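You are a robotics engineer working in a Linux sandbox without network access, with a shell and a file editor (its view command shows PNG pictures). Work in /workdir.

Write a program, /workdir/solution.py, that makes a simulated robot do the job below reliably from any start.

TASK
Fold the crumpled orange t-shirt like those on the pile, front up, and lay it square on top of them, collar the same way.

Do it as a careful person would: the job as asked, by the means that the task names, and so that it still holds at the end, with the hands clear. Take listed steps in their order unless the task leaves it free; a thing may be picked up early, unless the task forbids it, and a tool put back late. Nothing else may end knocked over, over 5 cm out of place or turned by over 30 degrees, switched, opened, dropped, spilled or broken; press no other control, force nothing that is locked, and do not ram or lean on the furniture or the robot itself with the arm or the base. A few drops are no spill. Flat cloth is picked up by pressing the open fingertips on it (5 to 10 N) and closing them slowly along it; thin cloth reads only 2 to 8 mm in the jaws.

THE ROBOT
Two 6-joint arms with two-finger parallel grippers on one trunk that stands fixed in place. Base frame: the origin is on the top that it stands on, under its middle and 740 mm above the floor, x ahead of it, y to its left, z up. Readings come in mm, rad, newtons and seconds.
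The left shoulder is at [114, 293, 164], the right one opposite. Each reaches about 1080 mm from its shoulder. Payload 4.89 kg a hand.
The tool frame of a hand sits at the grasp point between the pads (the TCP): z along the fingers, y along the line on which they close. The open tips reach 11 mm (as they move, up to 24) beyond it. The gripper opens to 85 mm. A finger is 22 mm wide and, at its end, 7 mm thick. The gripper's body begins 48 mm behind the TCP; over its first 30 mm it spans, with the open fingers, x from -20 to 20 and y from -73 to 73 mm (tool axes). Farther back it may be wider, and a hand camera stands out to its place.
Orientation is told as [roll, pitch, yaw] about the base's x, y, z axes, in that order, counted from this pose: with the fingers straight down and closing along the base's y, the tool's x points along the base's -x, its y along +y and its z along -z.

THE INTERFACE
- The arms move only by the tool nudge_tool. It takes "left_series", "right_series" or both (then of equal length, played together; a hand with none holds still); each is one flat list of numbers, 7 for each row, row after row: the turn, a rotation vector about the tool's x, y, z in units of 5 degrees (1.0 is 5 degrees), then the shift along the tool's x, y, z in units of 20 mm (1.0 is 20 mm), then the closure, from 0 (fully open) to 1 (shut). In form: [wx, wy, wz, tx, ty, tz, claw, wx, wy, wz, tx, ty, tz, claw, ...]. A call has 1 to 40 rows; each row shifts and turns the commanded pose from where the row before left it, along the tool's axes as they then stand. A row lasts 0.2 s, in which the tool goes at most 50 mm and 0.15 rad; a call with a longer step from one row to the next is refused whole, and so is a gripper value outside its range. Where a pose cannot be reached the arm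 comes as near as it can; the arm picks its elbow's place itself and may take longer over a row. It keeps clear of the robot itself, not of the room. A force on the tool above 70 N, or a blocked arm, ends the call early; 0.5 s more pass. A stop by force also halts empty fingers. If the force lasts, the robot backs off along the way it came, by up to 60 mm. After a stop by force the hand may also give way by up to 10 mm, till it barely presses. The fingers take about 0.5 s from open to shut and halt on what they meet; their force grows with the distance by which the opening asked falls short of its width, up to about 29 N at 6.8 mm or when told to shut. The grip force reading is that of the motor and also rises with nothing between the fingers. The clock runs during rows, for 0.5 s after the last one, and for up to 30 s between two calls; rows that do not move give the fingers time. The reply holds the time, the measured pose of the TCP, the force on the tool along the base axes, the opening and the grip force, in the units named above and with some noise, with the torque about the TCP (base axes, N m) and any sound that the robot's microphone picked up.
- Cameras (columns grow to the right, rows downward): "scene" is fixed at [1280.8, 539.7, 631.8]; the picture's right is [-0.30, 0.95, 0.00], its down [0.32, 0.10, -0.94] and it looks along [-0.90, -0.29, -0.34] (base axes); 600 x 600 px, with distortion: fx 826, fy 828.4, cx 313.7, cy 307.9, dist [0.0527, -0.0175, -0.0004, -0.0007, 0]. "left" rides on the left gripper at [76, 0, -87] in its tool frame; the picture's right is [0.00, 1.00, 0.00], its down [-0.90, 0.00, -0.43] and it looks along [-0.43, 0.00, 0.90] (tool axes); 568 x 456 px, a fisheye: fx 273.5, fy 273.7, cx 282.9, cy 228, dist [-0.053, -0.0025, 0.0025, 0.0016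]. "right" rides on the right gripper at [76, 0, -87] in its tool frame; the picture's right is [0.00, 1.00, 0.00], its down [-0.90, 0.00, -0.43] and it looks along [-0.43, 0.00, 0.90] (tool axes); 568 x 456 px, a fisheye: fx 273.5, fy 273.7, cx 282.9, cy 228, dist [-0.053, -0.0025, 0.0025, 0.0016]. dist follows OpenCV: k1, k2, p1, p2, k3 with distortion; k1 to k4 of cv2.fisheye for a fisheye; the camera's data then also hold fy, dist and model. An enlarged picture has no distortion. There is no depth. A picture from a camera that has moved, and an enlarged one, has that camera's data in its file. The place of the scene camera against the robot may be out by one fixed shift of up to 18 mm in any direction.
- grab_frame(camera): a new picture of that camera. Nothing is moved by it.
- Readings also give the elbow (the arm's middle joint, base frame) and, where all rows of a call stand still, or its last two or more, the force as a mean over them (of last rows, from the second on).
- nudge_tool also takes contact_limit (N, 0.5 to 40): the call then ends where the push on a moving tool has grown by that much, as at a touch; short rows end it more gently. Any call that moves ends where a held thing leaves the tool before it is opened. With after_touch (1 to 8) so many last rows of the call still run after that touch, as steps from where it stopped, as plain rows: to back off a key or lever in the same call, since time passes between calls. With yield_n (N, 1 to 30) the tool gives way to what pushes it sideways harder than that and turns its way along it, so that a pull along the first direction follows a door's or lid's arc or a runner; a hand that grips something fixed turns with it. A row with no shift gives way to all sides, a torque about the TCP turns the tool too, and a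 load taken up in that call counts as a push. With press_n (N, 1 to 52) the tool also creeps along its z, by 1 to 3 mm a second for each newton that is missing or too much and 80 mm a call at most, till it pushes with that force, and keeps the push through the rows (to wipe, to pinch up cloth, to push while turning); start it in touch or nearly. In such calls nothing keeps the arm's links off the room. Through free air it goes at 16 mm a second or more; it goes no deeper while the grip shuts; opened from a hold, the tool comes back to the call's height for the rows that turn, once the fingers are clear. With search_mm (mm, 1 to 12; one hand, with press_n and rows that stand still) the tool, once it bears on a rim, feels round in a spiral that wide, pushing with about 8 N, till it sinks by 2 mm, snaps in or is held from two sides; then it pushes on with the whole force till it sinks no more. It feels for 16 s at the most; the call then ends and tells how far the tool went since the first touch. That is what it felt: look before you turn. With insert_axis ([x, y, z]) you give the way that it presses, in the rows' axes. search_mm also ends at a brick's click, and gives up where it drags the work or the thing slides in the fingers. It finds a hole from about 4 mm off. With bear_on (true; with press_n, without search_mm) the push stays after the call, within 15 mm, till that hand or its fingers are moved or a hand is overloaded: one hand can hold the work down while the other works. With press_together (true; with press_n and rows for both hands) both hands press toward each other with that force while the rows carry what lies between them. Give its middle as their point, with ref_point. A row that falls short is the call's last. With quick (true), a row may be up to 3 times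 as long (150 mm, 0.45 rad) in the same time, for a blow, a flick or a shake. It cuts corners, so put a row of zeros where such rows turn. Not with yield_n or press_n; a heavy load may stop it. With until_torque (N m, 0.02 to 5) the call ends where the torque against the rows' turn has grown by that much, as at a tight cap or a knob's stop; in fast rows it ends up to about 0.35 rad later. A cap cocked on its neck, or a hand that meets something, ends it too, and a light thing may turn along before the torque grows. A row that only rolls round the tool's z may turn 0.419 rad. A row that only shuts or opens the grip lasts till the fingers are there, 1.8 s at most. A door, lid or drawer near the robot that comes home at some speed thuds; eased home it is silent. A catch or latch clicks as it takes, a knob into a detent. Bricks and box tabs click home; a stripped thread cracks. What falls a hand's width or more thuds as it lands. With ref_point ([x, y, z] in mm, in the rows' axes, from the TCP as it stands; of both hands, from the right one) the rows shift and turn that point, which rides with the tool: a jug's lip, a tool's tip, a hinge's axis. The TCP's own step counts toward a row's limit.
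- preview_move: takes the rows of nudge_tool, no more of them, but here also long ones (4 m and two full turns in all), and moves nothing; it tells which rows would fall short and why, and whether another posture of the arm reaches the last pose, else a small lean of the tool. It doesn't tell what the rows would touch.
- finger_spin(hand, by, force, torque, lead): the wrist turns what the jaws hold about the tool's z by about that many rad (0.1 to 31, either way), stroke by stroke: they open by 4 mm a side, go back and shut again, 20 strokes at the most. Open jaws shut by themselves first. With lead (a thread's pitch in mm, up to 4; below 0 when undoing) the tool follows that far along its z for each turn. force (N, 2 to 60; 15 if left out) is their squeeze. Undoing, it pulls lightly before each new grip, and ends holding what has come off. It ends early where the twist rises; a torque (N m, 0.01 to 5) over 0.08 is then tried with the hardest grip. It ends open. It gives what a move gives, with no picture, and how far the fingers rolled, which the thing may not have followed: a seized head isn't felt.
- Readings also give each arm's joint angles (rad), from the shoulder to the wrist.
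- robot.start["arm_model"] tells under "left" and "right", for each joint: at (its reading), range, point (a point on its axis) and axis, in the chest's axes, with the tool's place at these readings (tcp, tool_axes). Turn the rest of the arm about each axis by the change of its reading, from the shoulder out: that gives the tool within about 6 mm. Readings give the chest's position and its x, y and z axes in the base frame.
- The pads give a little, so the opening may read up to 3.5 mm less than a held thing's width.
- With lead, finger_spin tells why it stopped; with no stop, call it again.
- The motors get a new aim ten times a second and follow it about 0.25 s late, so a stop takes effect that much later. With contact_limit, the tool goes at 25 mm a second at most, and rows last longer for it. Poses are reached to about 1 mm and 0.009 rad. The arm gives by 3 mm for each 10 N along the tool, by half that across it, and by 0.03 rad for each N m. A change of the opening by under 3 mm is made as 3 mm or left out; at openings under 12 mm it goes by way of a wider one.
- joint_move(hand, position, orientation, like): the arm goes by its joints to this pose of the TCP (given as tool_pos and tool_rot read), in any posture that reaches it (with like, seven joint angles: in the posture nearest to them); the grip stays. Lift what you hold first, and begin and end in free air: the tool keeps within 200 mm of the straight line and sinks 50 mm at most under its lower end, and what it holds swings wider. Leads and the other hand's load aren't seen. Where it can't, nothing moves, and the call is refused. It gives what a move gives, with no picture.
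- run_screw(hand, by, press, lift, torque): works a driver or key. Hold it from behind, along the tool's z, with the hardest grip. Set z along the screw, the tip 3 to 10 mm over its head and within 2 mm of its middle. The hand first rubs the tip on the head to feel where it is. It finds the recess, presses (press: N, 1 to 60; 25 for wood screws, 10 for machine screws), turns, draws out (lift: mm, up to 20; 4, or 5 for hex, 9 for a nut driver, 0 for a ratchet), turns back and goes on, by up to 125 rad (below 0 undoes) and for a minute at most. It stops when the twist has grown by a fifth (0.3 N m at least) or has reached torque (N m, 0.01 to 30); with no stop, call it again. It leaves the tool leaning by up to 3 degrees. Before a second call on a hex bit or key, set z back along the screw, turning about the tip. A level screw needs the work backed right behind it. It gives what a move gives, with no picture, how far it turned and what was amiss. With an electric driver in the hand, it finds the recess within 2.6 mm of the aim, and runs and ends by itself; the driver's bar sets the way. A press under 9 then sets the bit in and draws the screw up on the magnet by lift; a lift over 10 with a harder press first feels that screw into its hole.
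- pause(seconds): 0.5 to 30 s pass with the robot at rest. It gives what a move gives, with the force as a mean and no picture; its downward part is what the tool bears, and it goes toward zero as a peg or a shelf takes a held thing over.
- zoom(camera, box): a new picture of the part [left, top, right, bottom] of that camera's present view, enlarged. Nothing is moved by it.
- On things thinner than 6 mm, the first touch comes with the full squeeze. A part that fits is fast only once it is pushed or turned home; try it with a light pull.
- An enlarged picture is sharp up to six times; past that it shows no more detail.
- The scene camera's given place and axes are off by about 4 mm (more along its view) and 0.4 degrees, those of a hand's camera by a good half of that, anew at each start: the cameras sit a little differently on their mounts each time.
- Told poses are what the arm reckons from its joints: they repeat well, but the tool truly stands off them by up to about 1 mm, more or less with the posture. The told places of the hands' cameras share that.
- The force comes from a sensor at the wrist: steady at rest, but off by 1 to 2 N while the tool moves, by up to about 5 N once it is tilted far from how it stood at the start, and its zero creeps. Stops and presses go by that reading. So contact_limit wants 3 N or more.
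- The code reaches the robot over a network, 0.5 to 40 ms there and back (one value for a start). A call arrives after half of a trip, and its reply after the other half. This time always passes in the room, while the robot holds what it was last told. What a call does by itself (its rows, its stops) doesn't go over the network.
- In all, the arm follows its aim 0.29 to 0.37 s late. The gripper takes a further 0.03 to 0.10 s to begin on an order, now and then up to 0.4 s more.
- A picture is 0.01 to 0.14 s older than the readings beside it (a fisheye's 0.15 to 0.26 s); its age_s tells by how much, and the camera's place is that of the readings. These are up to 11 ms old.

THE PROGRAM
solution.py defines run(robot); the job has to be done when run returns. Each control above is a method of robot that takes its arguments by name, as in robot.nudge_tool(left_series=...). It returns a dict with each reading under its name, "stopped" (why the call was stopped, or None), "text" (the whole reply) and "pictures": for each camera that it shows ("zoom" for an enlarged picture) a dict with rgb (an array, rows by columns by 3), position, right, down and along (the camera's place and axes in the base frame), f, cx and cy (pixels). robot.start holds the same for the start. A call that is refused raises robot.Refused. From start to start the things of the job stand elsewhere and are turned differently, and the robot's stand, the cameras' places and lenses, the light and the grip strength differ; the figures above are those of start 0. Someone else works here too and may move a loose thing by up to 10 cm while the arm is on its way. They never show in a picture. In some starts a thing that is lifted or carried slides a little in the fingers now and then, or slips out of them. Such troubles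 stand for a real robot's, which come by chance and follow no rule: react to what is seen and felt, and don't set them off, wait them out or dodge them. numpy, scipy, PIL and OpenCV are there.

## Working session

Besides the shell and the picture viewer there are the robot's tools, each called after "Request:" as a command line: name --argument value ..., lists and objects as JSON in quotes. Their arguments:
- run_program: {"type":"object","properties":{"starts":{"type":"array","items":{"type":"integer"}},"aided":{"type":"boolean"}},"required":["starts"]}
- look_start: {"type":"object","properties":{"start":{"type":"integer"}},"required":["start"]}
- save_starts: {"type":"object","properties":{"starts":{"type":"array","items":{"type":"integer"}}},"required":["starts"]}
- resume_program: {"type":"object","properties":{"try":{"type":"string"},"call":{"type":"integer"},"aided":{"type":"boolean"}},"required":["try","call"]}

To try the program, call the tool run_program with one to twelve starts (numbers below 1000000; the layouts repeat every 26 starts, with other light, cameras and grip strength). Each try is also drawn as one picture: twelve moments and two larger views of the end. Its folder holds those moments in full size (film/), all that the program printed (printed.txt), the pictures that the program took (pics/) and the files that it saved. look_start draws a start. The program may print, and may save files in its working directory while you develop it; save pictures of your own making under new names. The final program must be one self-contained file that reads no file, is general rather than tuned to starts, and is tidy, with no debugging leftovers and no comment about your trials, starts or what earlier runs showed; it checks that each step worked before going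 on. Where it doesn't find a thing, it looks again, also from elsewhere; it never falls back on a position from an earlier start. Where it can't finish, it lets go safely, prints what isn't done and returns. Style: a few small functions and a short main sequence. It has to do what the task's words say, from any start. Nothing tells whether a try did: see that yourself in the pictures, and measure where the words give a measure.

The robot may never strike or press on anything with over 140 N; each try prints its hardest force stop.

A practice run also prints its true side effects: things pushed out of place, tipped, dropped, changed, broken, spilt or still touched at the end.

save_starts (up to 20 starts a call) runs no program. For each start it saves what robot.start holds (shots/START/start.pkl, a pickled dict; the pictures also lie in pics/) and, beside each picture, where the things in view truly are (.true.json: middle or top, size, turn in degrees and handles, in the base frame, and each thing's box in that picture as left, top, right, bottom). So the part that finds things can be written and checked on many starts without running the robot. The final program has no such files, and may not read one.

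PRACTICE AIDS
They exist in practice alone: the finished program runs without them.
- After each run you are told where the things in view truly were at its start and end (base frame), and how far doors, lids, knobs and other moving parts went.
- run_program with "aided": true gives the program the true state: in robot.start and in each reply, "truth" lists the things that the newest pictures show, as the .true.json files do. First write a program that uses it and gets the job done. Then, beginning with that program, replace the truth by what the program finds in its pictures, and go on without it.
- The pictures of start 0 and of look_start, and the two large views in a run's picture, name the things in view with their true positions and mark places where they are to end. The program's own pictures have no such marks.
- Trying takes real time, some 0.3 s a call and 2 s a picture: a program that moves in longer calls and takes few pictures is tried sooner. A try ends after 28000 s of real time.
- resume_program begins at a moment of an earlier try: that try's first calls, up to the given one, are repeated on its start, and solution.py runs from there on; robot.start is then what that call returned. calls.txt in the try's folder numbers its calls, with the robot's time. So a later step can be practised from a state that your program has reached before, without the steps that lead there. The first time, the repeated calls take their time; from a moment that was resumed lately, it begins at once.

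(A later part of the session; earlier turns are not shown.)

View /workdir/view/a.png

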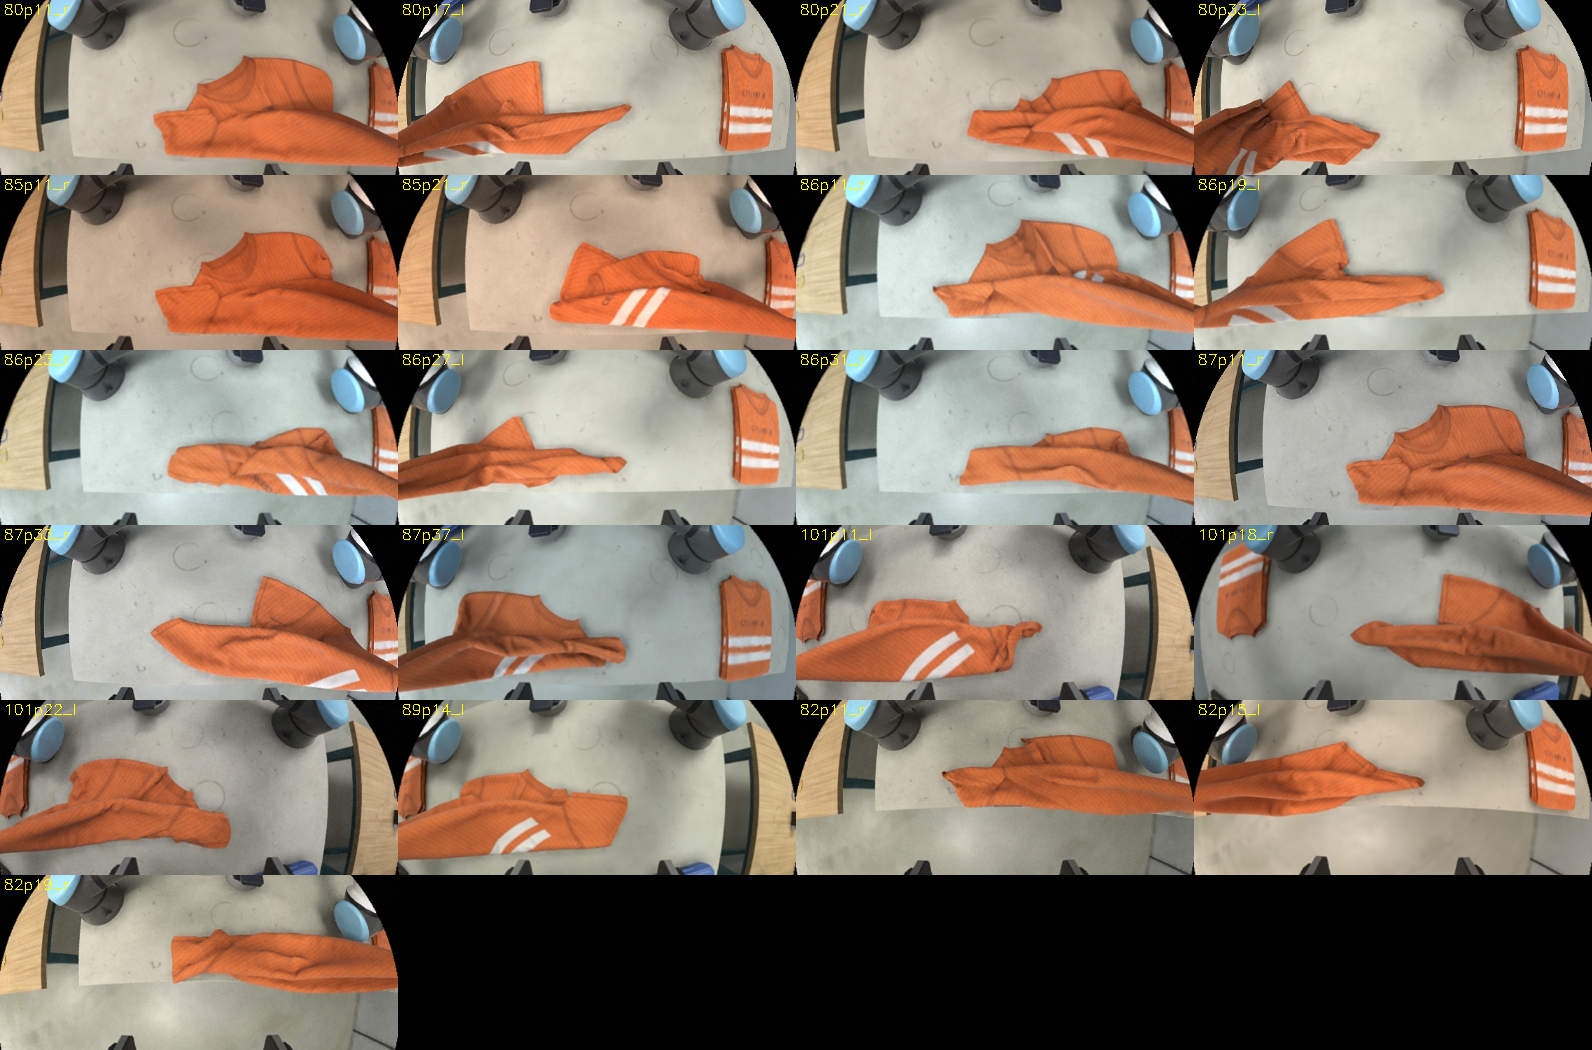

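```bash
cd /workdir && wc -l src/*.py dev/hooks.py dev/exp.py && cat src/a_core.py src/b_see.py
```

```text
  187 src/a_core.py
  168 src/b_see.py
  177 src/c_move.py
  140 src/d_hands.py
  156 src/e_unfold.py
  111 src/f_fold.py
  274 src/g_stack.py
   74 dev/hooks.py
   44 dev/exp.py
 1331 total
from collections import namedtuple
from contextlib import suppress
from dataclasses import dataclass
from functools import partial, wraps
from itertools import permutations, product

import cv2
import numpy as np
from scipy import ndimage as ndi
from scipy.spatial.transform import Rotation as Rot

HANDS = ("left", "right")
SIDE = {"left": 1, "right": -1}
OTHER = {"left": "right", "right": "left"}
EX, EY, EZ = np.eye(3)
FINGERS_DOWN = np.diag([-1.0, 1, -1])

# The right arm; the left one is its mirror image.
SHOULDER = np.array([60.0, -420, 164])
UPPER_ARM, FOREARM, WRIST_OFFSET, WRIST, TOOL = 425, 392, 134, 100, 242
JOINT_RANGE = np.array([[-2.96, 2.96], [-1.65, 1.95], [0.15, 2.86], [-1.15, 4.76], [0.25, 2.89], [-3.05, 3.05]])
OPEN, SHUT = 85, 0
CAMERA_MOUNT = np.array([76.0, 0, -87])


class Setback(Exception):
    """A step did not work out."""


class Miss(Setback):
    """The fingers shut without catching the cloth."""


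def require(condition, trouble):
    if not condition:
        raise Setback(trouble)


# ---------------------------------------------------------------- geometry

def vec(*values):
    return np.array(values, float)


def norm(v):
    return np.linalg.norm(v, axis=-1)


def unit(v):
    v = np.asarray(v, float)
    return v / (norm(v)[..., None] + 1e-12)


def at(point, z):
    return vec(point[0], point[1], z)


def turn(axis, degrees):
    return Rot.from_rotvec(unit(axis) * np.radians(degrees)).as_matrix()


def heading(degrees):
    return vec(np.cos(np.radians(degrees)), np.sin(np.radians(degrees)))


def bearing_of(direction):
    return np.degrees(np.arctan2(direction[1], direction[0]))


def left_of(direction):
    return vec(-direction[1], direction[0])


def rotated(offsets, degrees):
    return offsets @ turn(EZ, degrees)[:2, :2].T


def wrapped(degrees):
    return (degrees + 180) % 360 - 180


def tilted(axes, toward, degrees):
    """The tool's axes with the fingers swung toward a level direction."""
    return turn(np.cross(-EZ, at(toward, 0)), degrees) @ axes


def tool_axes(fingers, camera_side):
    z = unit(fingers)
    x = unit(camera_side - z * np.dot(camera_side, z))
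    return np.column_stack([x, np.cross(z, x), z])


# ---------------------------------------------------------------- arm model

def mirror(hand):
    return vec(1, -SIDE[hand], 1)


def joints_for(hand, p, R):
    """Joint angles for tool poses (elbow up); NaN where out of reach."""
    m = mirror(hand)
    p, R = np.reshape(p, (-1, 3)) * m, np.reshape(R, (-1, 3, 3)) * np.outer(m, m)
    z = R[:, :, 2]
    w = p - TOOL * z - SHOULDER
    with np.errstate(invalid="ignore"):
        q1 = np.arctan2(w[:, 1], w[:, 0]) - np.arcsin(WRIST_OFFSET / norm(w[:, :2]))
        out = np.column_stack([np.cos(q1), np.sin(q1), 0 * q1])
        across = np.cross(EZ, out)
        a = unit(np.cross(z, across))
        x, y = ((w - WRIST * a) * out).sum(1), w[:, 2] - WRIST * a[:, 2]
        q3 = np.arccos((x * x + y * y - UPPER_ARM ** 2 - FOREARM ** 2) / (2 * UPPER_ARM * FOREARM))
    q2 = np.arctan2(x, y) - np.arctan2(FOREARM * np.sin(q3), UPPER_ARM + FOREARM * np.cos(q3))
    q4 = (q2 + q3 + np.arctan2(a[:, 2], (a * out).sum(1)) + 1.335) % (2 * np.pi) - 1.335
    q5 = np.arccos(np.clip((z * across).sum(1), -1, 1))
    q6 = np.arctan2((a * R[:, :, 1]).sum(1), -(a * R[:, :, 0]).sum(1))
    return np.column_stack([q1, q2, q3, q4, q5, q6])


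def skeleton(hand, q):
    """The arm's corner points from the shoulder to the TCP, and the tool's axes."""
    q1, q2, q3, q4, q5, q6 = np.reshape(q, (-1, 6)).T[:, :, None]
    out = np.cos(q1) * EX + np.sin(q1) * EY
    across = np.cross(EZ, out)

    def ray(angle):
        return np.sin(angle) * out + np.cos(angle) * EZ

    a = ray(q2 + q3 - q4 + np.pi / 2)
    z = np.cos(q5) * across + np.sin(q5) * np.cross(across, a)
    x = np.sin(q6) * np.cross(z, -a) - np.cos(q6) * a
    links = [SHOULDER + 0 * a, 138 * across, UPPER_ARM * ray(q2), -131 * across, FOREARM * ray(q2 + q3),
             127 * across, WRIST * a, TOOL * z]
    m = mirror(hand)
    return np.cumsum(np.stack(links, 1), 1) * m, np.stack([x, np.cross(z, x), z], -1) * np.outer(m, m)


def rod(a, b, radius, count):
    centres = np.linspace(a, b, count, axis=-2)
    return np.concatenate([centres, np.full(centres.shape[:-1] + (1,), radius)], -1)


MAST = np.vstack([rod(vec(0, 0, 110), vec(-190, 0, 860), 18, 22), rod(vec(-80, 0, 100), vec(65, 0, 100), 30, 5),
                  [[-195, 0, 900, 60], [0, 0, 30, 50]]])


def arm_balls(hand, q):
    """Balls (x, y, z, radius) that cover the upper arm, the forearm, the wrist, the gripper and the upper arm's thick root."""
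    P, R = skeleton(hand, q)

    def link(i, radius, count):
        return rod(P[:, i], P[:, i + 1], radius, count)

    def on_tool(a, b, radius, count):
        return rod(P[:, 7] + R @ vec(*a), P[:, 7] + R @ vec(*b), radius, count)

    gripper = [on_tool((0, 0, -200), (0, 0, -100), 42, 4), on_tool((0, -48, -62), (0, 48, -62), 24, 4),
               on_tool((86, 0, -105), (86, 0, -105), 32, 1), on_tool((0, 0, -25), (0, 0, 5), 18, 2)]
    return (np.hstack([link(0, 66, 4), link(1, 48, 9), link(2, 66, 3)]), link(3, 42, 9),
            np.hstack([link(4, 48, 4), link(5, 48, 3)]), np.hstack(gripper), link(1, 80, 11)[:, :3])


def gap(a, b):
    a, b = a[..., :, None, :], b[..., None, :, :]
    return (norm(a[..., :3] - b[..., :3]) - a[..., 3] - b[..., 3]).min((-1, -2))


def margins(hand, q, bounds):
    q = np.reshape(q, (-1, 6))
    upper, fore, wrist, gripper = parts = arm_balls(hand, q)[:4]
    whole, end = np.hstack(parts), np.hstack([wrist, gripper])
    foot = rod(at(SHOULDER, 10) * mirror(hand), SHOULDER * mirror(hand), 104, 4)
    return dict(joint=300 * np.minimum(q - JOINT_RANGE[:, 0], JOINT_RANGE[:, 1] - q).min(1),
                back=(whole[..., 0] - whole[..., 3]).min(1) - bounds[0],
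                front=bounds[1] - (whole[..., 0] + whole[..., 3]).max(1),
                table=(gripper[:, :-2, 2] - gripper[:, :-2, 3]).min(1), wrist=wrist[..., 2].min(1) - 75,
                mast=gap(whole, MAST), foot=gap(end, foot), upper=gap(end, upper) - 28, fore=gap(gripper, fore))


def clearance(hand, q, bounds):
    """How far (mm) each posture keeps from the joints' ends, the bench, the workspace's bounds and the robot."""
    return np.nan_to_num(np.min(list(margins(hand, q, bounds).values()), 0), nan=-999)


def clearance_between(q_left, q_right):
    return gap(np.hstack(arm_balls("left", q_left)), np.hstack(arm_balls("right", q_right))) - 12


# ---------------------------------------------------------------- pictures

CELL = 2.0
GRID = np.stack(np.meshgrid(np.arange(-200, 760, CELL), np.arange(-1100, 1100, CELL), indexing="ij"), -1)
FINGERS_ROW = 38


def disc(radius):
    return cv2.getStructuringElement(cv2.MORPH_ELLIPSE, (2 * int(radius) + 1,) * 2)


def morph(mask, operation, radius):
    return cv2.morphologyEx(mask.astype(np.uint8), operation, disc(radius)) > 0


def blobs(mask, least):
    """The connected parts of a mask, the largest first."""
    labels, _ = ndi.label(mask)
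    sizes = np.bincount(labels[mask], minlength=1)
    return [labels == i for i in np.argsort(-sizes) if sizes[i] >= least]


def lifted(points, z):
    return np.concatenate([points, np.full(points.shape[:-1] + (1,), float(z))], -1)


def orange_in(rgb):
    red, green, blue = np.log(cv2.GaussianBlur(rgb.astype(np.float32), (0, 0), 0.8) + 4).transpose(2, 0, 1)
    redness, yellowness = red - green, green - blue
    grey = (red > np.log(60)) & (abs(redness) < 0.2)
    cast = np.median(redness[grey]) if grey.any() else 0
    return (redness - cast > 0.35) & (yellowness > 0.12) & (red > np.log(28))


class View:
    """A hand camera's picture together with the camera's place."""

    def __init__(self, data):
        self.rgb = data["rgb"]
        self.position = np.array(data["position"], float)
        self.axes = np.array([data["right"], data["down"], data["along"]], float)
        self.focal, self.centre = vec(data["f"], data["fy"]), vec(data["cx"], data["cy"])
        self.distortion = [*data["dist"][::-1], 1]
        self.orange = orange_in(self.rgb)

    def project(self, points):
        local = (points - self.position) @ self.axes.T
        angle = np.minimum(np.arctan2(norm(local[..., :2]), local[..., 2]), 1.6)
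        radius = angle * np.polyval(self.distortion, angle ** 2)
        return unit(local[..., :2]) * radius[..., None] * self.focal + self.centre

    def sample(self, image, points):
        pixels = self.project(points).astype(np.float32)
        return cv2.remap(image.astype(np.float32), pixels[..., 0], pixels[..., 1], cv2.INTER_LINEAR)

    def unhidden(self):
        """The pixels inside the lens's circle and ahead of the fingers."""
        offset = np.dstack(np.indices(self.orange.shape)[::-1]) - self.centre
        return (norm(offset) < self.focal[0]) & (offset[..., 1] < FINGERS_ROW)


class Patch:
    """Cloth as seen from above, on the grid of the bench."""

    def __init__(self, mask, orange, seen):
        self.orange = mask & orange
        self.whole = seen[mask].all()
        self.points = GRID[mask]
        self.centre = self.points.mean(0)
        self.area = len(self.points) * CELL ** 2
        self.stripes = GRID[morph(mask & ~orange, cv2.MORPH_OPEN, 4)]
        contours, _ = cv2.findContours(mask.astype(np.uint8), cv2.RETR_EXTERNAL, cv2.CHAIN_APPROX_NONE)
        columns, rows = max(contours, key=len)[:, 0].T
        self.outline = GRID[rows, columns]


def end_of(points, through, direction, band=8):
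    """Where the points end along a line."""
    offsets = points - through
    near = abs(offsets @ left_of(direction)) < band
    require(near.any(), "the cloth is not where it should lie")
    return through + direction * (offsets[near] @ direction).max()


def square_to(stripes, roughly):
    """The direction that crosses the stripes at right angles."""
    ways = [rotated(roughly, angle) for angle in np.arange(-20, 20, 0.5)]
    return min(ways, key=lambda way: np.ptp(np.percentile(stripes @ way, [1, 99])))


def patches(views, z, half_width=np.inf):
    """The pieces of cloth that all views agree on at a height, the largest first."""
    points = lifted(GRID, z)
    seen = np.array([view.sample(view.unhidden(), points) > 0.5 for view in views])
    orange = [morph(view.sample(view.orange, points) > 0.5, cv2.MORPH_OPEN, 1) for view in views]
    cloth = [ndi.binary_fill_holes(morph(mask, cv2.MORPH_CLOSE, 12)) for mask in orange]

    def agreed(masks):
        return np.any(masks, 0) & (masks | ~seen).all(0) & (abs(GRID[..., 1]) < half_width)

    return [Patch(mask, agreed(orange), seen.any(0)) for mask in blobs(agreed(cloth), 8000 / CELL ** 2)]


def bench_edge(views):
    """The x at which the bench's top ends: the long straight line that all views put in one place."""
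    points = lifted(GRID[GRID[:, 0, 0] > 250, ::2], 0)
    scores = []
    for view in views:
        shade = view.sample(np.log(view.rgb.mean(2) + 4), points)
        usable = view.sample(morph(view.unhidden() & ~view.orange, cv2.MORPH_ERODE, 4), points) > 0.5
        step = abs(ndi.gaussian_filter(shade, (1.5, 5), order=(1, 0))) * usable
        near = abs(points[0, :, 1] - view.position[1]) < 450
        scores.append(np.percentile(step[:, near], 60, axis=1))
    score = ndi.gaussian_filter1d(np.min(ndi.maximum_filter1d(scores, 5), 0), 2)
    return points[score.argmax(), 0, 0] if score.max() > 0.004 else None


Rectangle = namedtuple("Rectangle", "centre collar length width")


def folded_shape(patch):
    """A folded shirt's rectangle; the collar lies at the end away from the stripes."""
    centre, size, angle = cv2.minAreaRect(patch.outline.astype(np.float32))
    along = heading(angle if size[0] > size[1] else angle + 90)
    require(len(patch.stripes) > 500, "no stripes show on the folded shirt")
    collar = along * np.sign((centre - patch.stripes.mean(0)) @ along)
    return Rectangle(vec(*centre), collar, max(size), min(size))


def neckline(across):
    """Points of the shirt's top edge, upward and leftward from the middle of its neck."""
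    return np.column_stack([np.interp(abs(across), [0, 30, 55, 77, 90, 211], [0, 2, 9, 19, 4, -39]), across])


def find_neck(patch, bearings, across):
    """The middle of the neck on the side toward the robot, the bearing in which it points, and the outline's misfit."""
    rim = patch.orange & ~ndi.binary_erosion(patch.orange)
    distance = CELL * cv2.distanceTransform((~rim).astype(np.uint8), cv2.DIST_L2, 3)
    places = GRID[rim & (np.cumsum(patch.orange, 0) < 4)]
    fits = []
    for bearing in bearings:
        points = places[:, None] + rotated(neckline(across), bearing)
        misfits = ndi.map_coordinates(distance, ((points - GRID[0, 0]) / CELL).T, order=1, mode="nearest")
        misfits = np.sqrt((misfits ** 2).mean(0))
        fits.append((places[misfits.argmin()], bearing, misfits.min()))
    return min(fits, key=lambda fit: fit[2])


def lowest_corner(views, holder):
    """A point just above the lowest tip of the cloth that hangs from a hand, carved out of its outlines."""
    across = np.arange(-220, 220, 4.0)
    level = np.stack(np.meshgrid(across, across), -1) + holder[:2]
    shapes = [morph(np.any(blobs(view.orange, 600)[:1] or [view.orange], 0), cv2.MORPH_CLOSE, 5) for view in views]
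    shapes = [morph(shape, cv2.MORPH_DILATE, 1) for shape in shapes]

    def sections(z):
        points = lifted(level, z)
        inside = np.all([view.sample(shape, points) > 0.5 for view, shape in zip(views, shapes)], 0)
        return [points[mask] for mask in blobs(inside, 3)]

    for z in np.arange(max(holder[2] - 820, 120), holder[2] - 200, 4):
        for tip in sections(z):
            near = [point for part in sections(z + 20) for point in part[norm(part - tip.mean(0)) < 45]]
            if near:
                return np.mean(near, 0)
    raise Setback("the hanging shirt is not in sight")
```

```bash
cd /workdir && cat src/c_move.py src/d_hands.py
```

```text
# ---------------------------------------------------------------- motion

Goal = namedtuple("Goal", "position axes opening", defaults=(None, None, None))
Leg = namedtuple("Leg", "goals step by_joints eased rows", defaults=(48, False, False, 1))


def flight(goals, step=90, eased=False):
    """A fast leg through free air, along the joints."""
    return Leg(goals, step, by_joints=True, eased=eased)


def rest(seconds):
    return Leg({}, rows=round(seconds / 0.2))


def poses_between(hand, a, b, fractions, by_joints):
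    t = fractions[:, None]
    if by_joints:
        qa, qb = joints_for(hand, a.position, a.axes), joints_for(hand, b.position, b.axes)
        require(not np.isnan([qa, qb]).any(), "a place is out of reach")
        points, axes = skeleton(hand, qa + (qb - qa) * t)
        return points[:, -1], axes
    whole_turn = Rot.from_matrix(a.axes.T @ b.axes).as_rotvec()
    return a.position + (b.position - a.position) * t, a.axes @ Rot.from_rotvec(whole_turn * t).as_matrix()


def timing(leg, starts, ends):
    """How much of a leg is done after each of its rows."""
    rows = leg.rows
    for hand in starts:
        points, axes = poses_between(hand, starts[hand], ends[hand], np.linspace(0, 1, 11), leg.by_joints)
        turns = Rot.from_matrix(axes[:-1].transpose(0, 2, 1) @ axes[1:]).magnitude()
        rows = max(rows, 10 * norm(np.diff(points, axis=0)).max() / leg.step, 10 * turns.max() / 0.33)
    count = np.arange(1, np.ceil(rows - 1e-6) + 1 + 2 * leg.eased)
    speed = np.minimum(np.minimum(count, count[::-1]), 3 if leg.eased else 1)
    return np.cumsum(speed) / speed.sum()


def series_for(start, path):
    rows = []
    for a, b in zip([start] + path, path):
        rotation = Rot.from_matrix(a.axes.T @ b.axes).as_rotvec(degrees=True)
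        rows.append([*rotation / 5, *a.axes.T @ (b.position - a.position) / 20, np.clip(1 - b.opening / OPEN, 0, 1)])
    return np.array(rows)


class Arms:
    """The two arms; every path is checked against the arm model before it is run."""

    def __init__(self, robot):
        self.robot, self.state = robot, robot.start
        self.opening = dict.fromkeys(HANDS, OPEN)
        self.bounds = [-255, 660]

    def position(self, hand):
        return vec(*self.state[hand + "_tool_pos"])

    def axes(self, hand):
        return Rot.from_euler("xyz", self.state[hand + "_tool_rot"]).as_matrix() @ FINGERS_DOWN

    def pose(self, hand):
        return Goal(self.position(hand), self.axes(hand), self.opening[hand])

    def joints(self, hand):
        return joints_for(hand, self.position(hand), self.axes(hand))

    def force(self, hand):
        return vec(*self.state[hand + "_contact_force"])

    def holds(self, hand):
        return self.opening[hand] == SHUT and 0.9 < self.state[hand + "_width"] < 32

    def span(self):
        return norm(self.position("left") - self.position("right"))

    def look(self, hand):
        return View(self.robot.grab_frame(camera=hand)["pictures"][hand])

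    def room(self, hand, points, axes, alone=False):
        points = np.reshape(points, (-1, 3))
        joints = {hand: joints_for(hand, points, [axes] * len(points)), OTHER[hand]: self.joints(OTHER[hand])}
        apart = np.inf if alone else np.nan_to_num(clearance_between(joints["left"], joints["right"])).min()
        return min(clearance(hand, joints[hand], self.bounds).min(), apart)

    def roomiest(self, hand, points, options, enough=25, alone=False):
        """The first of the tool's orientations that leaves enough room at all points, or else the best."""
        rooms = []
        for axes in options:
            rooms.append(self.room(hand, points, axes, alone))
            if rooms[-1] >= enough:
                break
        return options[np.argmax(rooms)]

    def choose(self, points, options, enough=20, reach=0):
        """The tools' orientations, the earliest among their options, that leave room with the TCPs short of the points by a reach."""
        fits = {hand: [(None, self.joints(hand), enough)] for hand in HANDS}
        for hand in points:
            places, axes = np.reshape(points[hand], (-1, 3)), np.array(options[hand])[:, None]
            joints = joints_for(hand, places - reach * axes[..., 2], axes.repeat(len(places), 1))
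            rooms = np.minimum(clearance(hand, joints, self.bounds).reshape(len(axes), -1).min(1), enough)
            fits[hand] = [fit for fit in zip(options[hand], joints.reshape(len(axes), -1, 6), rooms) if fit[2] >= min(3, rooms.max())][:60]
        best, most = None, -np.inf
        for i, j in sorted(np.ndindex(len(fits["left"]), len(fits["right"])), key=sum):
            (left, q_left, room_left), (right, q_right, room_right) = fits["left"][i], fits["right"][j]
            if min(room_left, room_right) > most:
                room = min(room_left, room_right, np.nan_to_num(clearance_between(q_left, q_right), nan=-999).min())
                best, most = (dict(left=left, right=right), room) if room > most else (best, most)
        return {hand: best[hand] for hand in points}

    def fitted(self, goals):
        """The goals with the tools leaned just enough to leave room."""
        leans = sorted(product(range(-40, 41, 10), repeat=2), key=norm)
        options = {hand: [tilted(goal.axes, lean, norm(lean)) for lean in leans] for hand, goal in goals.items()}
        axes = self.choose({hand: goal.position for hand, goal in goals.items()}, options, 15)
        return {hand: goal._replace(axes=axes[hand]) for hand, goal in goals.items()}

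    def paths(self, legs):
        hands = [hand for hand in HANDS if any(hand in leg.goals for leg in legs)]
        starts, paths = {hand: self.pose(hand) for hand in hands}, {hand: [] for hand in hands}
        for leg in legs:
            ends = {hand: Goal(*[old if new is None else new for old, new in zip(start, leg.goals.get(hand, start))])
                    for hand, start in starts.items()}
            fractions = timing(leg, starts, ends)
            for hand, (a, b) in zip(hands, zip(starts.values(), ends.values())):
                openings = np.round(a.opening + (b.opening - a.opening) * fractions, 2)
                paths[hand] += map(Goal, *poses_between(hand, a, b, fractions, leg.by_joints), openings)
            starts = ends
        return paths

    def is_clear(self, paths, least):
        joints = {hand: self.joints(hand) for hand in HANDS}
        apart = clearance_between(*joints.values())[0]
        for hand, path in paths.items():
            now = clearance(hand, joints[hand], self.bounds)[0]
            joints[hand] = joints_for(hand, [pose.position for pose in path], [pose.axes for pose in path])
            if clearance(hand, joints[hand], self.bounds).min() < min(least / 3, now - 3):
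                return False
        return clearance_between(*joints.values()).min() > min(least, apart - 3)

    def can(self, *legs):
        try:
            return self.is_clear(self.paths(legs), 0)
        except Setback:
            return False

    def move(self, *legs, **options):
        paths = self.paths(legs)
        require(self.is_clear(paths, -25), "an arm has no room for a move")
        for first in range(0, max(map(len, paths.values())), 40):
            self.play({hand: path[first:first + 40] for hand, path in paths.items()}, options)

    def travel(self, goals, *then, eased=False):
        """Goes to the goals by the first route that is clear, and on through further legs."""
        rise = Leg({hand: Goal(self.position(hand) + 150 * EZ) for hand in goals})
        halfway = {hand: Goal((self.position(hand) + goal.position) / 2, poses_between(hand, self.pose(hand), goal, vec(0.5), True)[1][0])
                   for hand, goal in goals.items()}
        routes = [[flight(goals, eased=eased)], [Leg(goals, 70)], [flight(halfway), flight(goals)]]
        routes += [[flight({hand: goals[hand]}) for hand in order] for order in permutations(goals)]
        short = {hand: goal._replace(position=goal.position - 120 * goal.axes[:, 2]) for hand, goal in goals.items()}
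        routes += [[flight({hand: short[hand]}) for hand in order] + [Leg(goals)] for order in permutations(goals)]
        routes += [[rise] + route for route in routes]
        self.move(*next((route for route in routes if self.can(*route)), routes[0]), *then)

    def play(self, paths, options):
        series = {hand + "_series": series_for(self.pose(hand), path) for hand, path in paths.items()}
        if any(norm(rows[:, :3]).max() > 1.7 or norm(rows[:, 3:6]).max() > 2.47 for rows in series.values()):
            options = dict(options, quick=True)
        try:
            self.state = self.robot.nudge_tool(**{name: rows.ravel().tolist() for name, rows in series.items()}, **options)
        except self.robot.Refused as refusal:
            raise Setback(f"a move was refused: {refusal}") from None
        self.opening.update({hand: path[-1].opening for hand, path in paths.items()})
        if "contact_limit" not in options:
            require(not self.state["stopped"], f"a move was stopped: {self.state['stopped']}")
            require(all(norm(self.position(hand) - path[-1].position) < 25 for hand, path in paths.items()), "an arm fell short")


# ---------------------------------------------------------------- handling cloth

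def outward(hand, point):
    """The level direction in which the arm stretches to reach a point."""
    offset = at(point, 0) * mirror(hand) - at(SHOULDER, 0)
    angle = np.arctan2(offset[1], offset[0]) - np.arcsin(min(1, WRIST_OFFSET / norm(offset)))
    return vec(np.cos(angle), np.sin(angle), 0) * mirror(hand)


def reaching(hand, point, rise, swing, spin=0):
    """The tool's axes with the fingers raised from straight down toward where the arm stretches, and swung outward."""
    out = outward(hand, point)
    return turn(EZ, swing * SIDE[hand]) @ tilted(turn(EZ, spin * SIDE[hand]) @ tool_axes(-EZ, -out), out, rise)


def tip_reach(opening):
    return 24 - 57.15 * (1 - np.sqrt(1 - ((opening / 2 - 5) / 57.15) ** 2))


def tips_at(point, axes, opening, height):
    """The goal that has the fingertips at a height over a point of the bench."""
    return Goal(at(point, height + 11 * abs(axes[2, 0])) - axes[:, 2] * tip_reach(opening), axes, opening)


def pinch_options(camera_side):
    """The tool's axes that set both fingertips down alike, the most upright first."""
    upright = tool_axes(-EZ, at(camera_side, 0))
    return [tilted(upright, camera_side, angle) for angle in (0, 10, -10, 20, -20, 30, -30, 40, -40)]


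def column(point, low=25, high=130):
    return [at(point, low), at(point, high)]


def pinch(arms, points, options, opening=45, floor=0):
    """Presses the open fingertips on the cloth at each hand's point and shuts them slowly."""
    axes = arms.choose({hand: column(point, np.min(floor) + 10, 130) for hand, point in points.items()}, options, reach=tip_reach(opening))

    def level(width, heights, sway=0):
        return {hand: tips_at(points[hand] + sway * axes[hand][:2, 0], axes[hand], width, height)
                for hand, height in zip(points, np.broadcast_to(floor + heights, len(points)))}

    arms.travel(level(opening, 125 - floor), Leg(level(opening, 25), 55), Leg(level(opening, 5), 12))
    heights = 5 + np.clip([(arms.force(hand)[2] - 7) * 0.4 - 1 for hand in points], -4.5, 8)
    with suppress(Setback):
        arms.move(*[Leg(level(width, heights, 0.8 * (-1) ** row)) for row, width in enumerate(np.linspace(opening, SHUT, 6))])
        if any(arms.state[hand + "_width"] > 9 for hand in points):
            arms.move(Leg(level(SHUT, heights)))
    if not all(map(arms.holds, points)):
        release(arms, points)
        raise Miss("the fingers did not catch the cloth")


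def insistent(grasp):
    """Has a grasp that missed begun again, looking included, up to three times in all."""
    @wraps(grasp)
    def repeated(*arguments):
        for _ in range(2):
            try:
                return grasp(*arguments)
            except Miss:
                pass
        return grasp(*arguments)
    return repeated


def release(arms, hands, opening=40, retreat=45, rise=10):
    """Opens the fingers and draws them back."""
    def back(distance, height):
        return {hand: Goal(arms.position(hand) - distance * arms.axes(hand)[:, 2] + height * EZ, arms.axes(hand), opening)
                for hand in hands}

    arms.move(Leg(back(3, 0), rows=3), Leg(back(6, 0)), Leg(arms.fitted(back(retreat, rise)), 25),
              Leg(arms.fitted(back(60, rise + 30))))


def stretch(arms, most):
    """Draws the hands apart until the cloth between them is taut."""
    direction = unit(arms.position("left") - arms.position("right"))
    goals = {hand: Goal(arms.position(hand) + SIDE[hand] * direction * most / 2) for hand in HANDS}
    arms.move(Leg(goals, step=4), contact_limit=3.5)
    require(all(map(arms.holds, HANDS)), "the shirt slipped out of a hand")
    return arms.span()


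def held_out(arms, x, z, span, lean=0, toe=0, slant=0, y=0):
    """Goals that hold a line of the shirt along y. The fingers lean toward the robot and toe in toward each other."""
    half = vec(0, np.sqrt(span ** 2 - slant ** 2), slant) / 2
    changes = sorted(product(range(-32, 33, 8), repeat=2), key=norm)
    goals = {}
    for hand, side in SIDE.items():
        point = vec(x, y, z + abs(slant) / 2) + side * half
        options = [tilted(tilted(tool_axes(-EZ, side * EY), -side * EY, toe + a), -EX, lean + b) for a, b in changes]
        goals[hand] = Goal(point, arms.roomiest(hand, point, options, 15, alone=True))
    return goals


def overhead(hand, x=380, y=190, z=430, lean=15):
    return Goal(vec(x, SIDE[hand] * y, z), tilted(FINGERS_DOWN, -EX, lean), OPEN)


def stand_aside(arms, hand):
    arms.travel({hand: overhead(hand, x=450, y=500, z=420, lean=0)})


def look_down(arms, hands=HANDS, **where):
    arms.travel({hand: overhead(hand, **where) for hand in hands}, rest(0.4))
    return [arms.look(hand) for hand in hands]


def find_shirt(arms, height=8, hands=HANDS, **where):
    for place in (where, dict(x=430, y=240, z=470, lean=5)):
        for patch in patches(look_down(arms, hands, **place), height, 560):
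            if abs(patch.centre[1]) < 460:
                return patch
    raise Setback("the shirt is not in sight")


def find_pile(arms, hands, near, height):
    x, y = max(near[0] + 140, 340), abs(near[1])
    for place in (dict(x=x, y=y, z=440, lean=15), dict(x=min(x + 60, 520), y=y - 60, z=520, lean=8)):
        piles = [patch for view in look_down(arms, hands, **place) for patch in patches([view], height)
                 if abs(patch.centre[1]) > 480 and patch.whole]
        if piles:
            return max(piles, key=lambda patch: len(patch.stripes))
    raise Setback("the pile is not in sight")


def pile_hand(pile):
    return "left" if pile.centre[1] > 0 else "right"


def look_at_pile(arms, pile, height):
    return find_pile(arms, [pile_hand(pile)], pile.centre, height)


def locate_pile(arms, pile):
    return folded_shape(look_at_pile(arms, pile, PILE_HEIGHT - 6))
```

```bash
cd /workdir && cat src/e_unfold.py
```

```text
# ---------------------------------------------------------------- unfolding

HANG_HEIGHT, TIP_HEIGHT = 1020, 300
DIAGONAL = 705


@dataclass
class Bench:
    """The x up to which the shirt is laid out, the pile as it lies now, and where it lay before it was slid."""
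    edge: float
    pile: Rectangle
    home: np.ndarray = None


def survey(arms):
    arms.move(Leg({hand: overhead(hand) for hand in HANDS}, 80))
    edge = bench_edge(look_down(arms) + look_down(arms, x=440, y=300, z=380, lean=20))
    arms.bounds = [arms.bounds[0], 900] if edge else [-550, arms.bounds[1]]
    pile = folded_shape(find_pile(arms, HANDS, vec(280, 700), PILE_HEIGHT - 6))
    return Bench(edge or 430, pile)


def loose_tip(arms, shirt, edge):
    """A hand and a spot for the tip of cloth that sticks out farthest within reach."""
    reach = norm(shirt.outline - shirt.centre)
    peaks = np.flatnonzero(reach == ndi.maximum_filter1d(reach, 21, mode="wrap"))
    for tip, hand in product(shirt.outline[peaks[np.argsort(-reach[peaks])]], ("right", "left")):
        if not -150 < SIDE[hand] * tip[1] < 490:
            continue
        out = unit(tip - shirt.points[norm(shirt.points - tip) < 90].mean(0))
        point = shirt.points[norm(shirt.points - tip) < 50].mean(0)
        options = pinch_options(out) + pinch_options(-out)
        if point[0] < edge - 15 and any(arms.room(hand, column(point), axes, alone=True) > 12 for axes in options):
            return hand, point, options
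    raise Setback("no edge of the shirt is within reach")


@insistent
def pick_up(arms, bench):
    """Pinches a loose tip of the shirt, or its chest if it lies on the pile, and tells which hand has it."""
    try:
        hand, point, options = loose_tip(arms, find_shirt(arms), bench.edge)
        floor = 0
    except Setback:
        hand, point = pile_hand(bench.pile), look_at_pile(arms, bench.pile, PILE_HEIGHT).centre + 70 * bench.pile.collar
        options, floor = pinch_options(vec(-1, 0)), PILE_HEIGHT + 6
    stand_aside(arms, OTHER[hand])
    pinch(arms, {hand: point}, {hand: options}, 60, floor)
    return hand


def watch_pose(hand, axis, bearing):
    """The free hand's pose that has its camera level and aimed at a vertical line."""
    direction = at(heading(-SIDE[hand] * bearing), 0)
    axes = tool_axes(direction - 0.45 * EZ, -EZ)
    return Goal(at(axis, TIP_HEIGHT) - 350 * direction - axes @ CAMERA_MOUNT, axes, OPEN)


def hang(arms, hand, edge):
    """Lifts the shirt until it hangs free and still."""
    point = vec(np.clip(edge - 70, 290, 320), SIDE[hand] * 165, HANG_HEIGHT)
    if arms.position(hand)[2] < 170:
        arms.move(Leg(arms.fitted({hand: Goal(at(arms.position(hand), 180), arms.axes(hand))})))
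    goal = Goal(point, reaching(hand, point, 95, 20, 150 * np.sign(arms.joints(hand)[0, 5])))
    arms.travel({hand: goal}, flight({OTHER[hand]: watch_pose(OTHER[hand], point, 126)}), rest(1.6), eased=True)
    require(arms.holds(hand), "the shirt slipped out of the hand")


@insistent
def take_lowest_corner(arms, hand):
    top, views = arms.position(OTHER[hand]), []
    for bearing in (126, 98):
        arms.travel({hand: watch_pose(hand, top, bearing)}, rest(0.2))
        views.append(arms.look(hand))
    point = lowest_corner(views, top)
    options = [reaching(hand, point, rise, swing) for rise in (95, 85, 70, 55, 40) for swing in (0, 15, -15)]
    axes = max(options, key=lambda a: min(arms.room(hand, np.linspace(point, point - 110 * a[:, 2] - 45 * EZ, 4), a), 35))
    ready = {hand: Goal(point - 110 * axes[:, 2] - 45 * EZ, axes, OPEN)}
    arms.travel(ready, rest(0.4))
    with suppress(Setback):
        point = lowest_corner(views + [arms.look(hand)], top)
        arms.move(Leg({hand: Goal(point - 30 * axes[:, 2] - 45 * EZ)}, 40), Leg({hand: Goal(point)}, 30))
        arms.move(Leg({hand: Goal(point + 3 * EZ, None, SHUT)}), Leg({hand: Goal(point + 9 * EZ)}, rows=2))
        if arms.state[hand + "_width"] > 9:
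            arms.move(Leg({hand: Goal()}, rows=2))
    if not arms.holds(hand):
        arms.move(Leg(ready))
        raise Miss("the fingers did not catch the hanging corner")


def keep_one_hold(arms, keeper="right"):
    """Leaves the shirt to one hand, if any holds it, and tells which."""
    for hand in (keeper, OTHER[keeper]):
        if arms.holds(hand):
            release(arms, [OTHER[hand]])
            stand_aside(arms, OTHER[hand])
            return hand
    return None


def spread_diagonal(arms, holder, edge):
    """Takes the lowest corner, hand after hand, until two opposite ones are held; tells the hand that it last hung from."""
    for _ in range(4):
        hang(arms, holder, edge)
        take_lowest_corner(arms, OTHER[holder])
        span = arms.span()
        arms.travel(held_out(arms, 300, 620, span - 100, 10, 15), Leg(held_out(arms, 300, 620, span + 10, 10, 15)))
        if stretch(arms, 110) > DIAGONAL:
            return holder
        holder = keep_one_hold(arms, OTHER[holder])
    raise Setback("the shirt does not come untangled")


def lay_yoke(arms, hand, edge):
    """Lays the shoulders down, and the hand lets go of its sleeve; the other keeps the hem's corner up."""
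    span = arms.span() - 4
    slope = dict(span=span, toe=15, slant=-0.45 * span * SIDE[hand], y=50 * SIDE[hand])
    near, far = np.interp(edge, [315, 365], [136, 160]), np.interp(edge, [315, 365, 465], [255, 315, 365])
    down = held_out(arms, far, 50, **slope)
    slack = arms.fitted({hand: down[hand]._replace(position=down[hand].position - 55 * SIDE[hand] * EY - 10 * EX)})
    arms.move(Leg(held_out(arms, near, 300, lean=40, **slope)), rest(0.4),
              Leg(held_out(arms, (2 * near + far) / 3, 217, lean=34, **slope), 37), Leg(down, 37), Leg(slack, 35))
    release(arms, [hand])


@insistent
def take_shoulder(arms, hand):
    """Takes the shoulder on the side whose hem the other hand holds."""
    side, shirt = SIDE[hand], find_shirt(arms, 5, [hand], x=340, y=130, z=400)
    neck, bearing, misfit = find_neck(shirt, side * np.arange(138, 172, 2), side * np.arange(0, 180, 4))
    require(misfit < 7.5 and neck[0] < arms.position(OTHER[hand])[0] - 52 and 0 < side * neck[1] < 170,
            "the shoulders do not lie open")
    point = neck + rotated(vec(-66, side * 214), bearing)
    pinch(arms, {hand: point}, {hand: pinch_options(heading(bearing + 15 * side))})
    arms.move(Leg(arms.fitted({hand: Goal(at(point, 440) + 110 * side * EY, arms.axes(hand))})))


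def lift_side(arms, span):
    """Lifts the shirt by the line between the hands, and tells that line's length."""
    arms.move(Leg({hand: Goal(at(arms.position(hand), max(200, arms.position(hand)[2]))) for hand in HANDS}),
              flight(held_out(arms, 330, 610, span, 0, 10), 70))
    return stretch(arms, max(710 - span, 80)) - 3


def lay_open(arms, edge, span):
    """Lays the shirt toward the robot, so that its free side lies flat along the bench's edge."""
    low = np.interp(edge, [315, 365, 410, 465], [390, 355, 305, 245])
    if arms.bounds[1] > edge + 300:
        start = [Leg(held_out(arms, edge + 70, 560, span, -15)), Leg(held_out(arms, edge + 60, 410, span))]
    else:
        start = [Leg(held_out(arms, edge + 90, 600, span, -15)), Leg(held_out(arms, edge - 35, 460, span, 10), 35)]
    arms.move(*start, Leg(held_out(arms, 175, low, span, 58, -20), 35), Leg(held_out(arms, 175, 150, span - 20, 58, -20), 45),
              Leg(held_out(arms, 200, 65, span - 25, 55, -15), 45))
    release(arms, HANDS)
```

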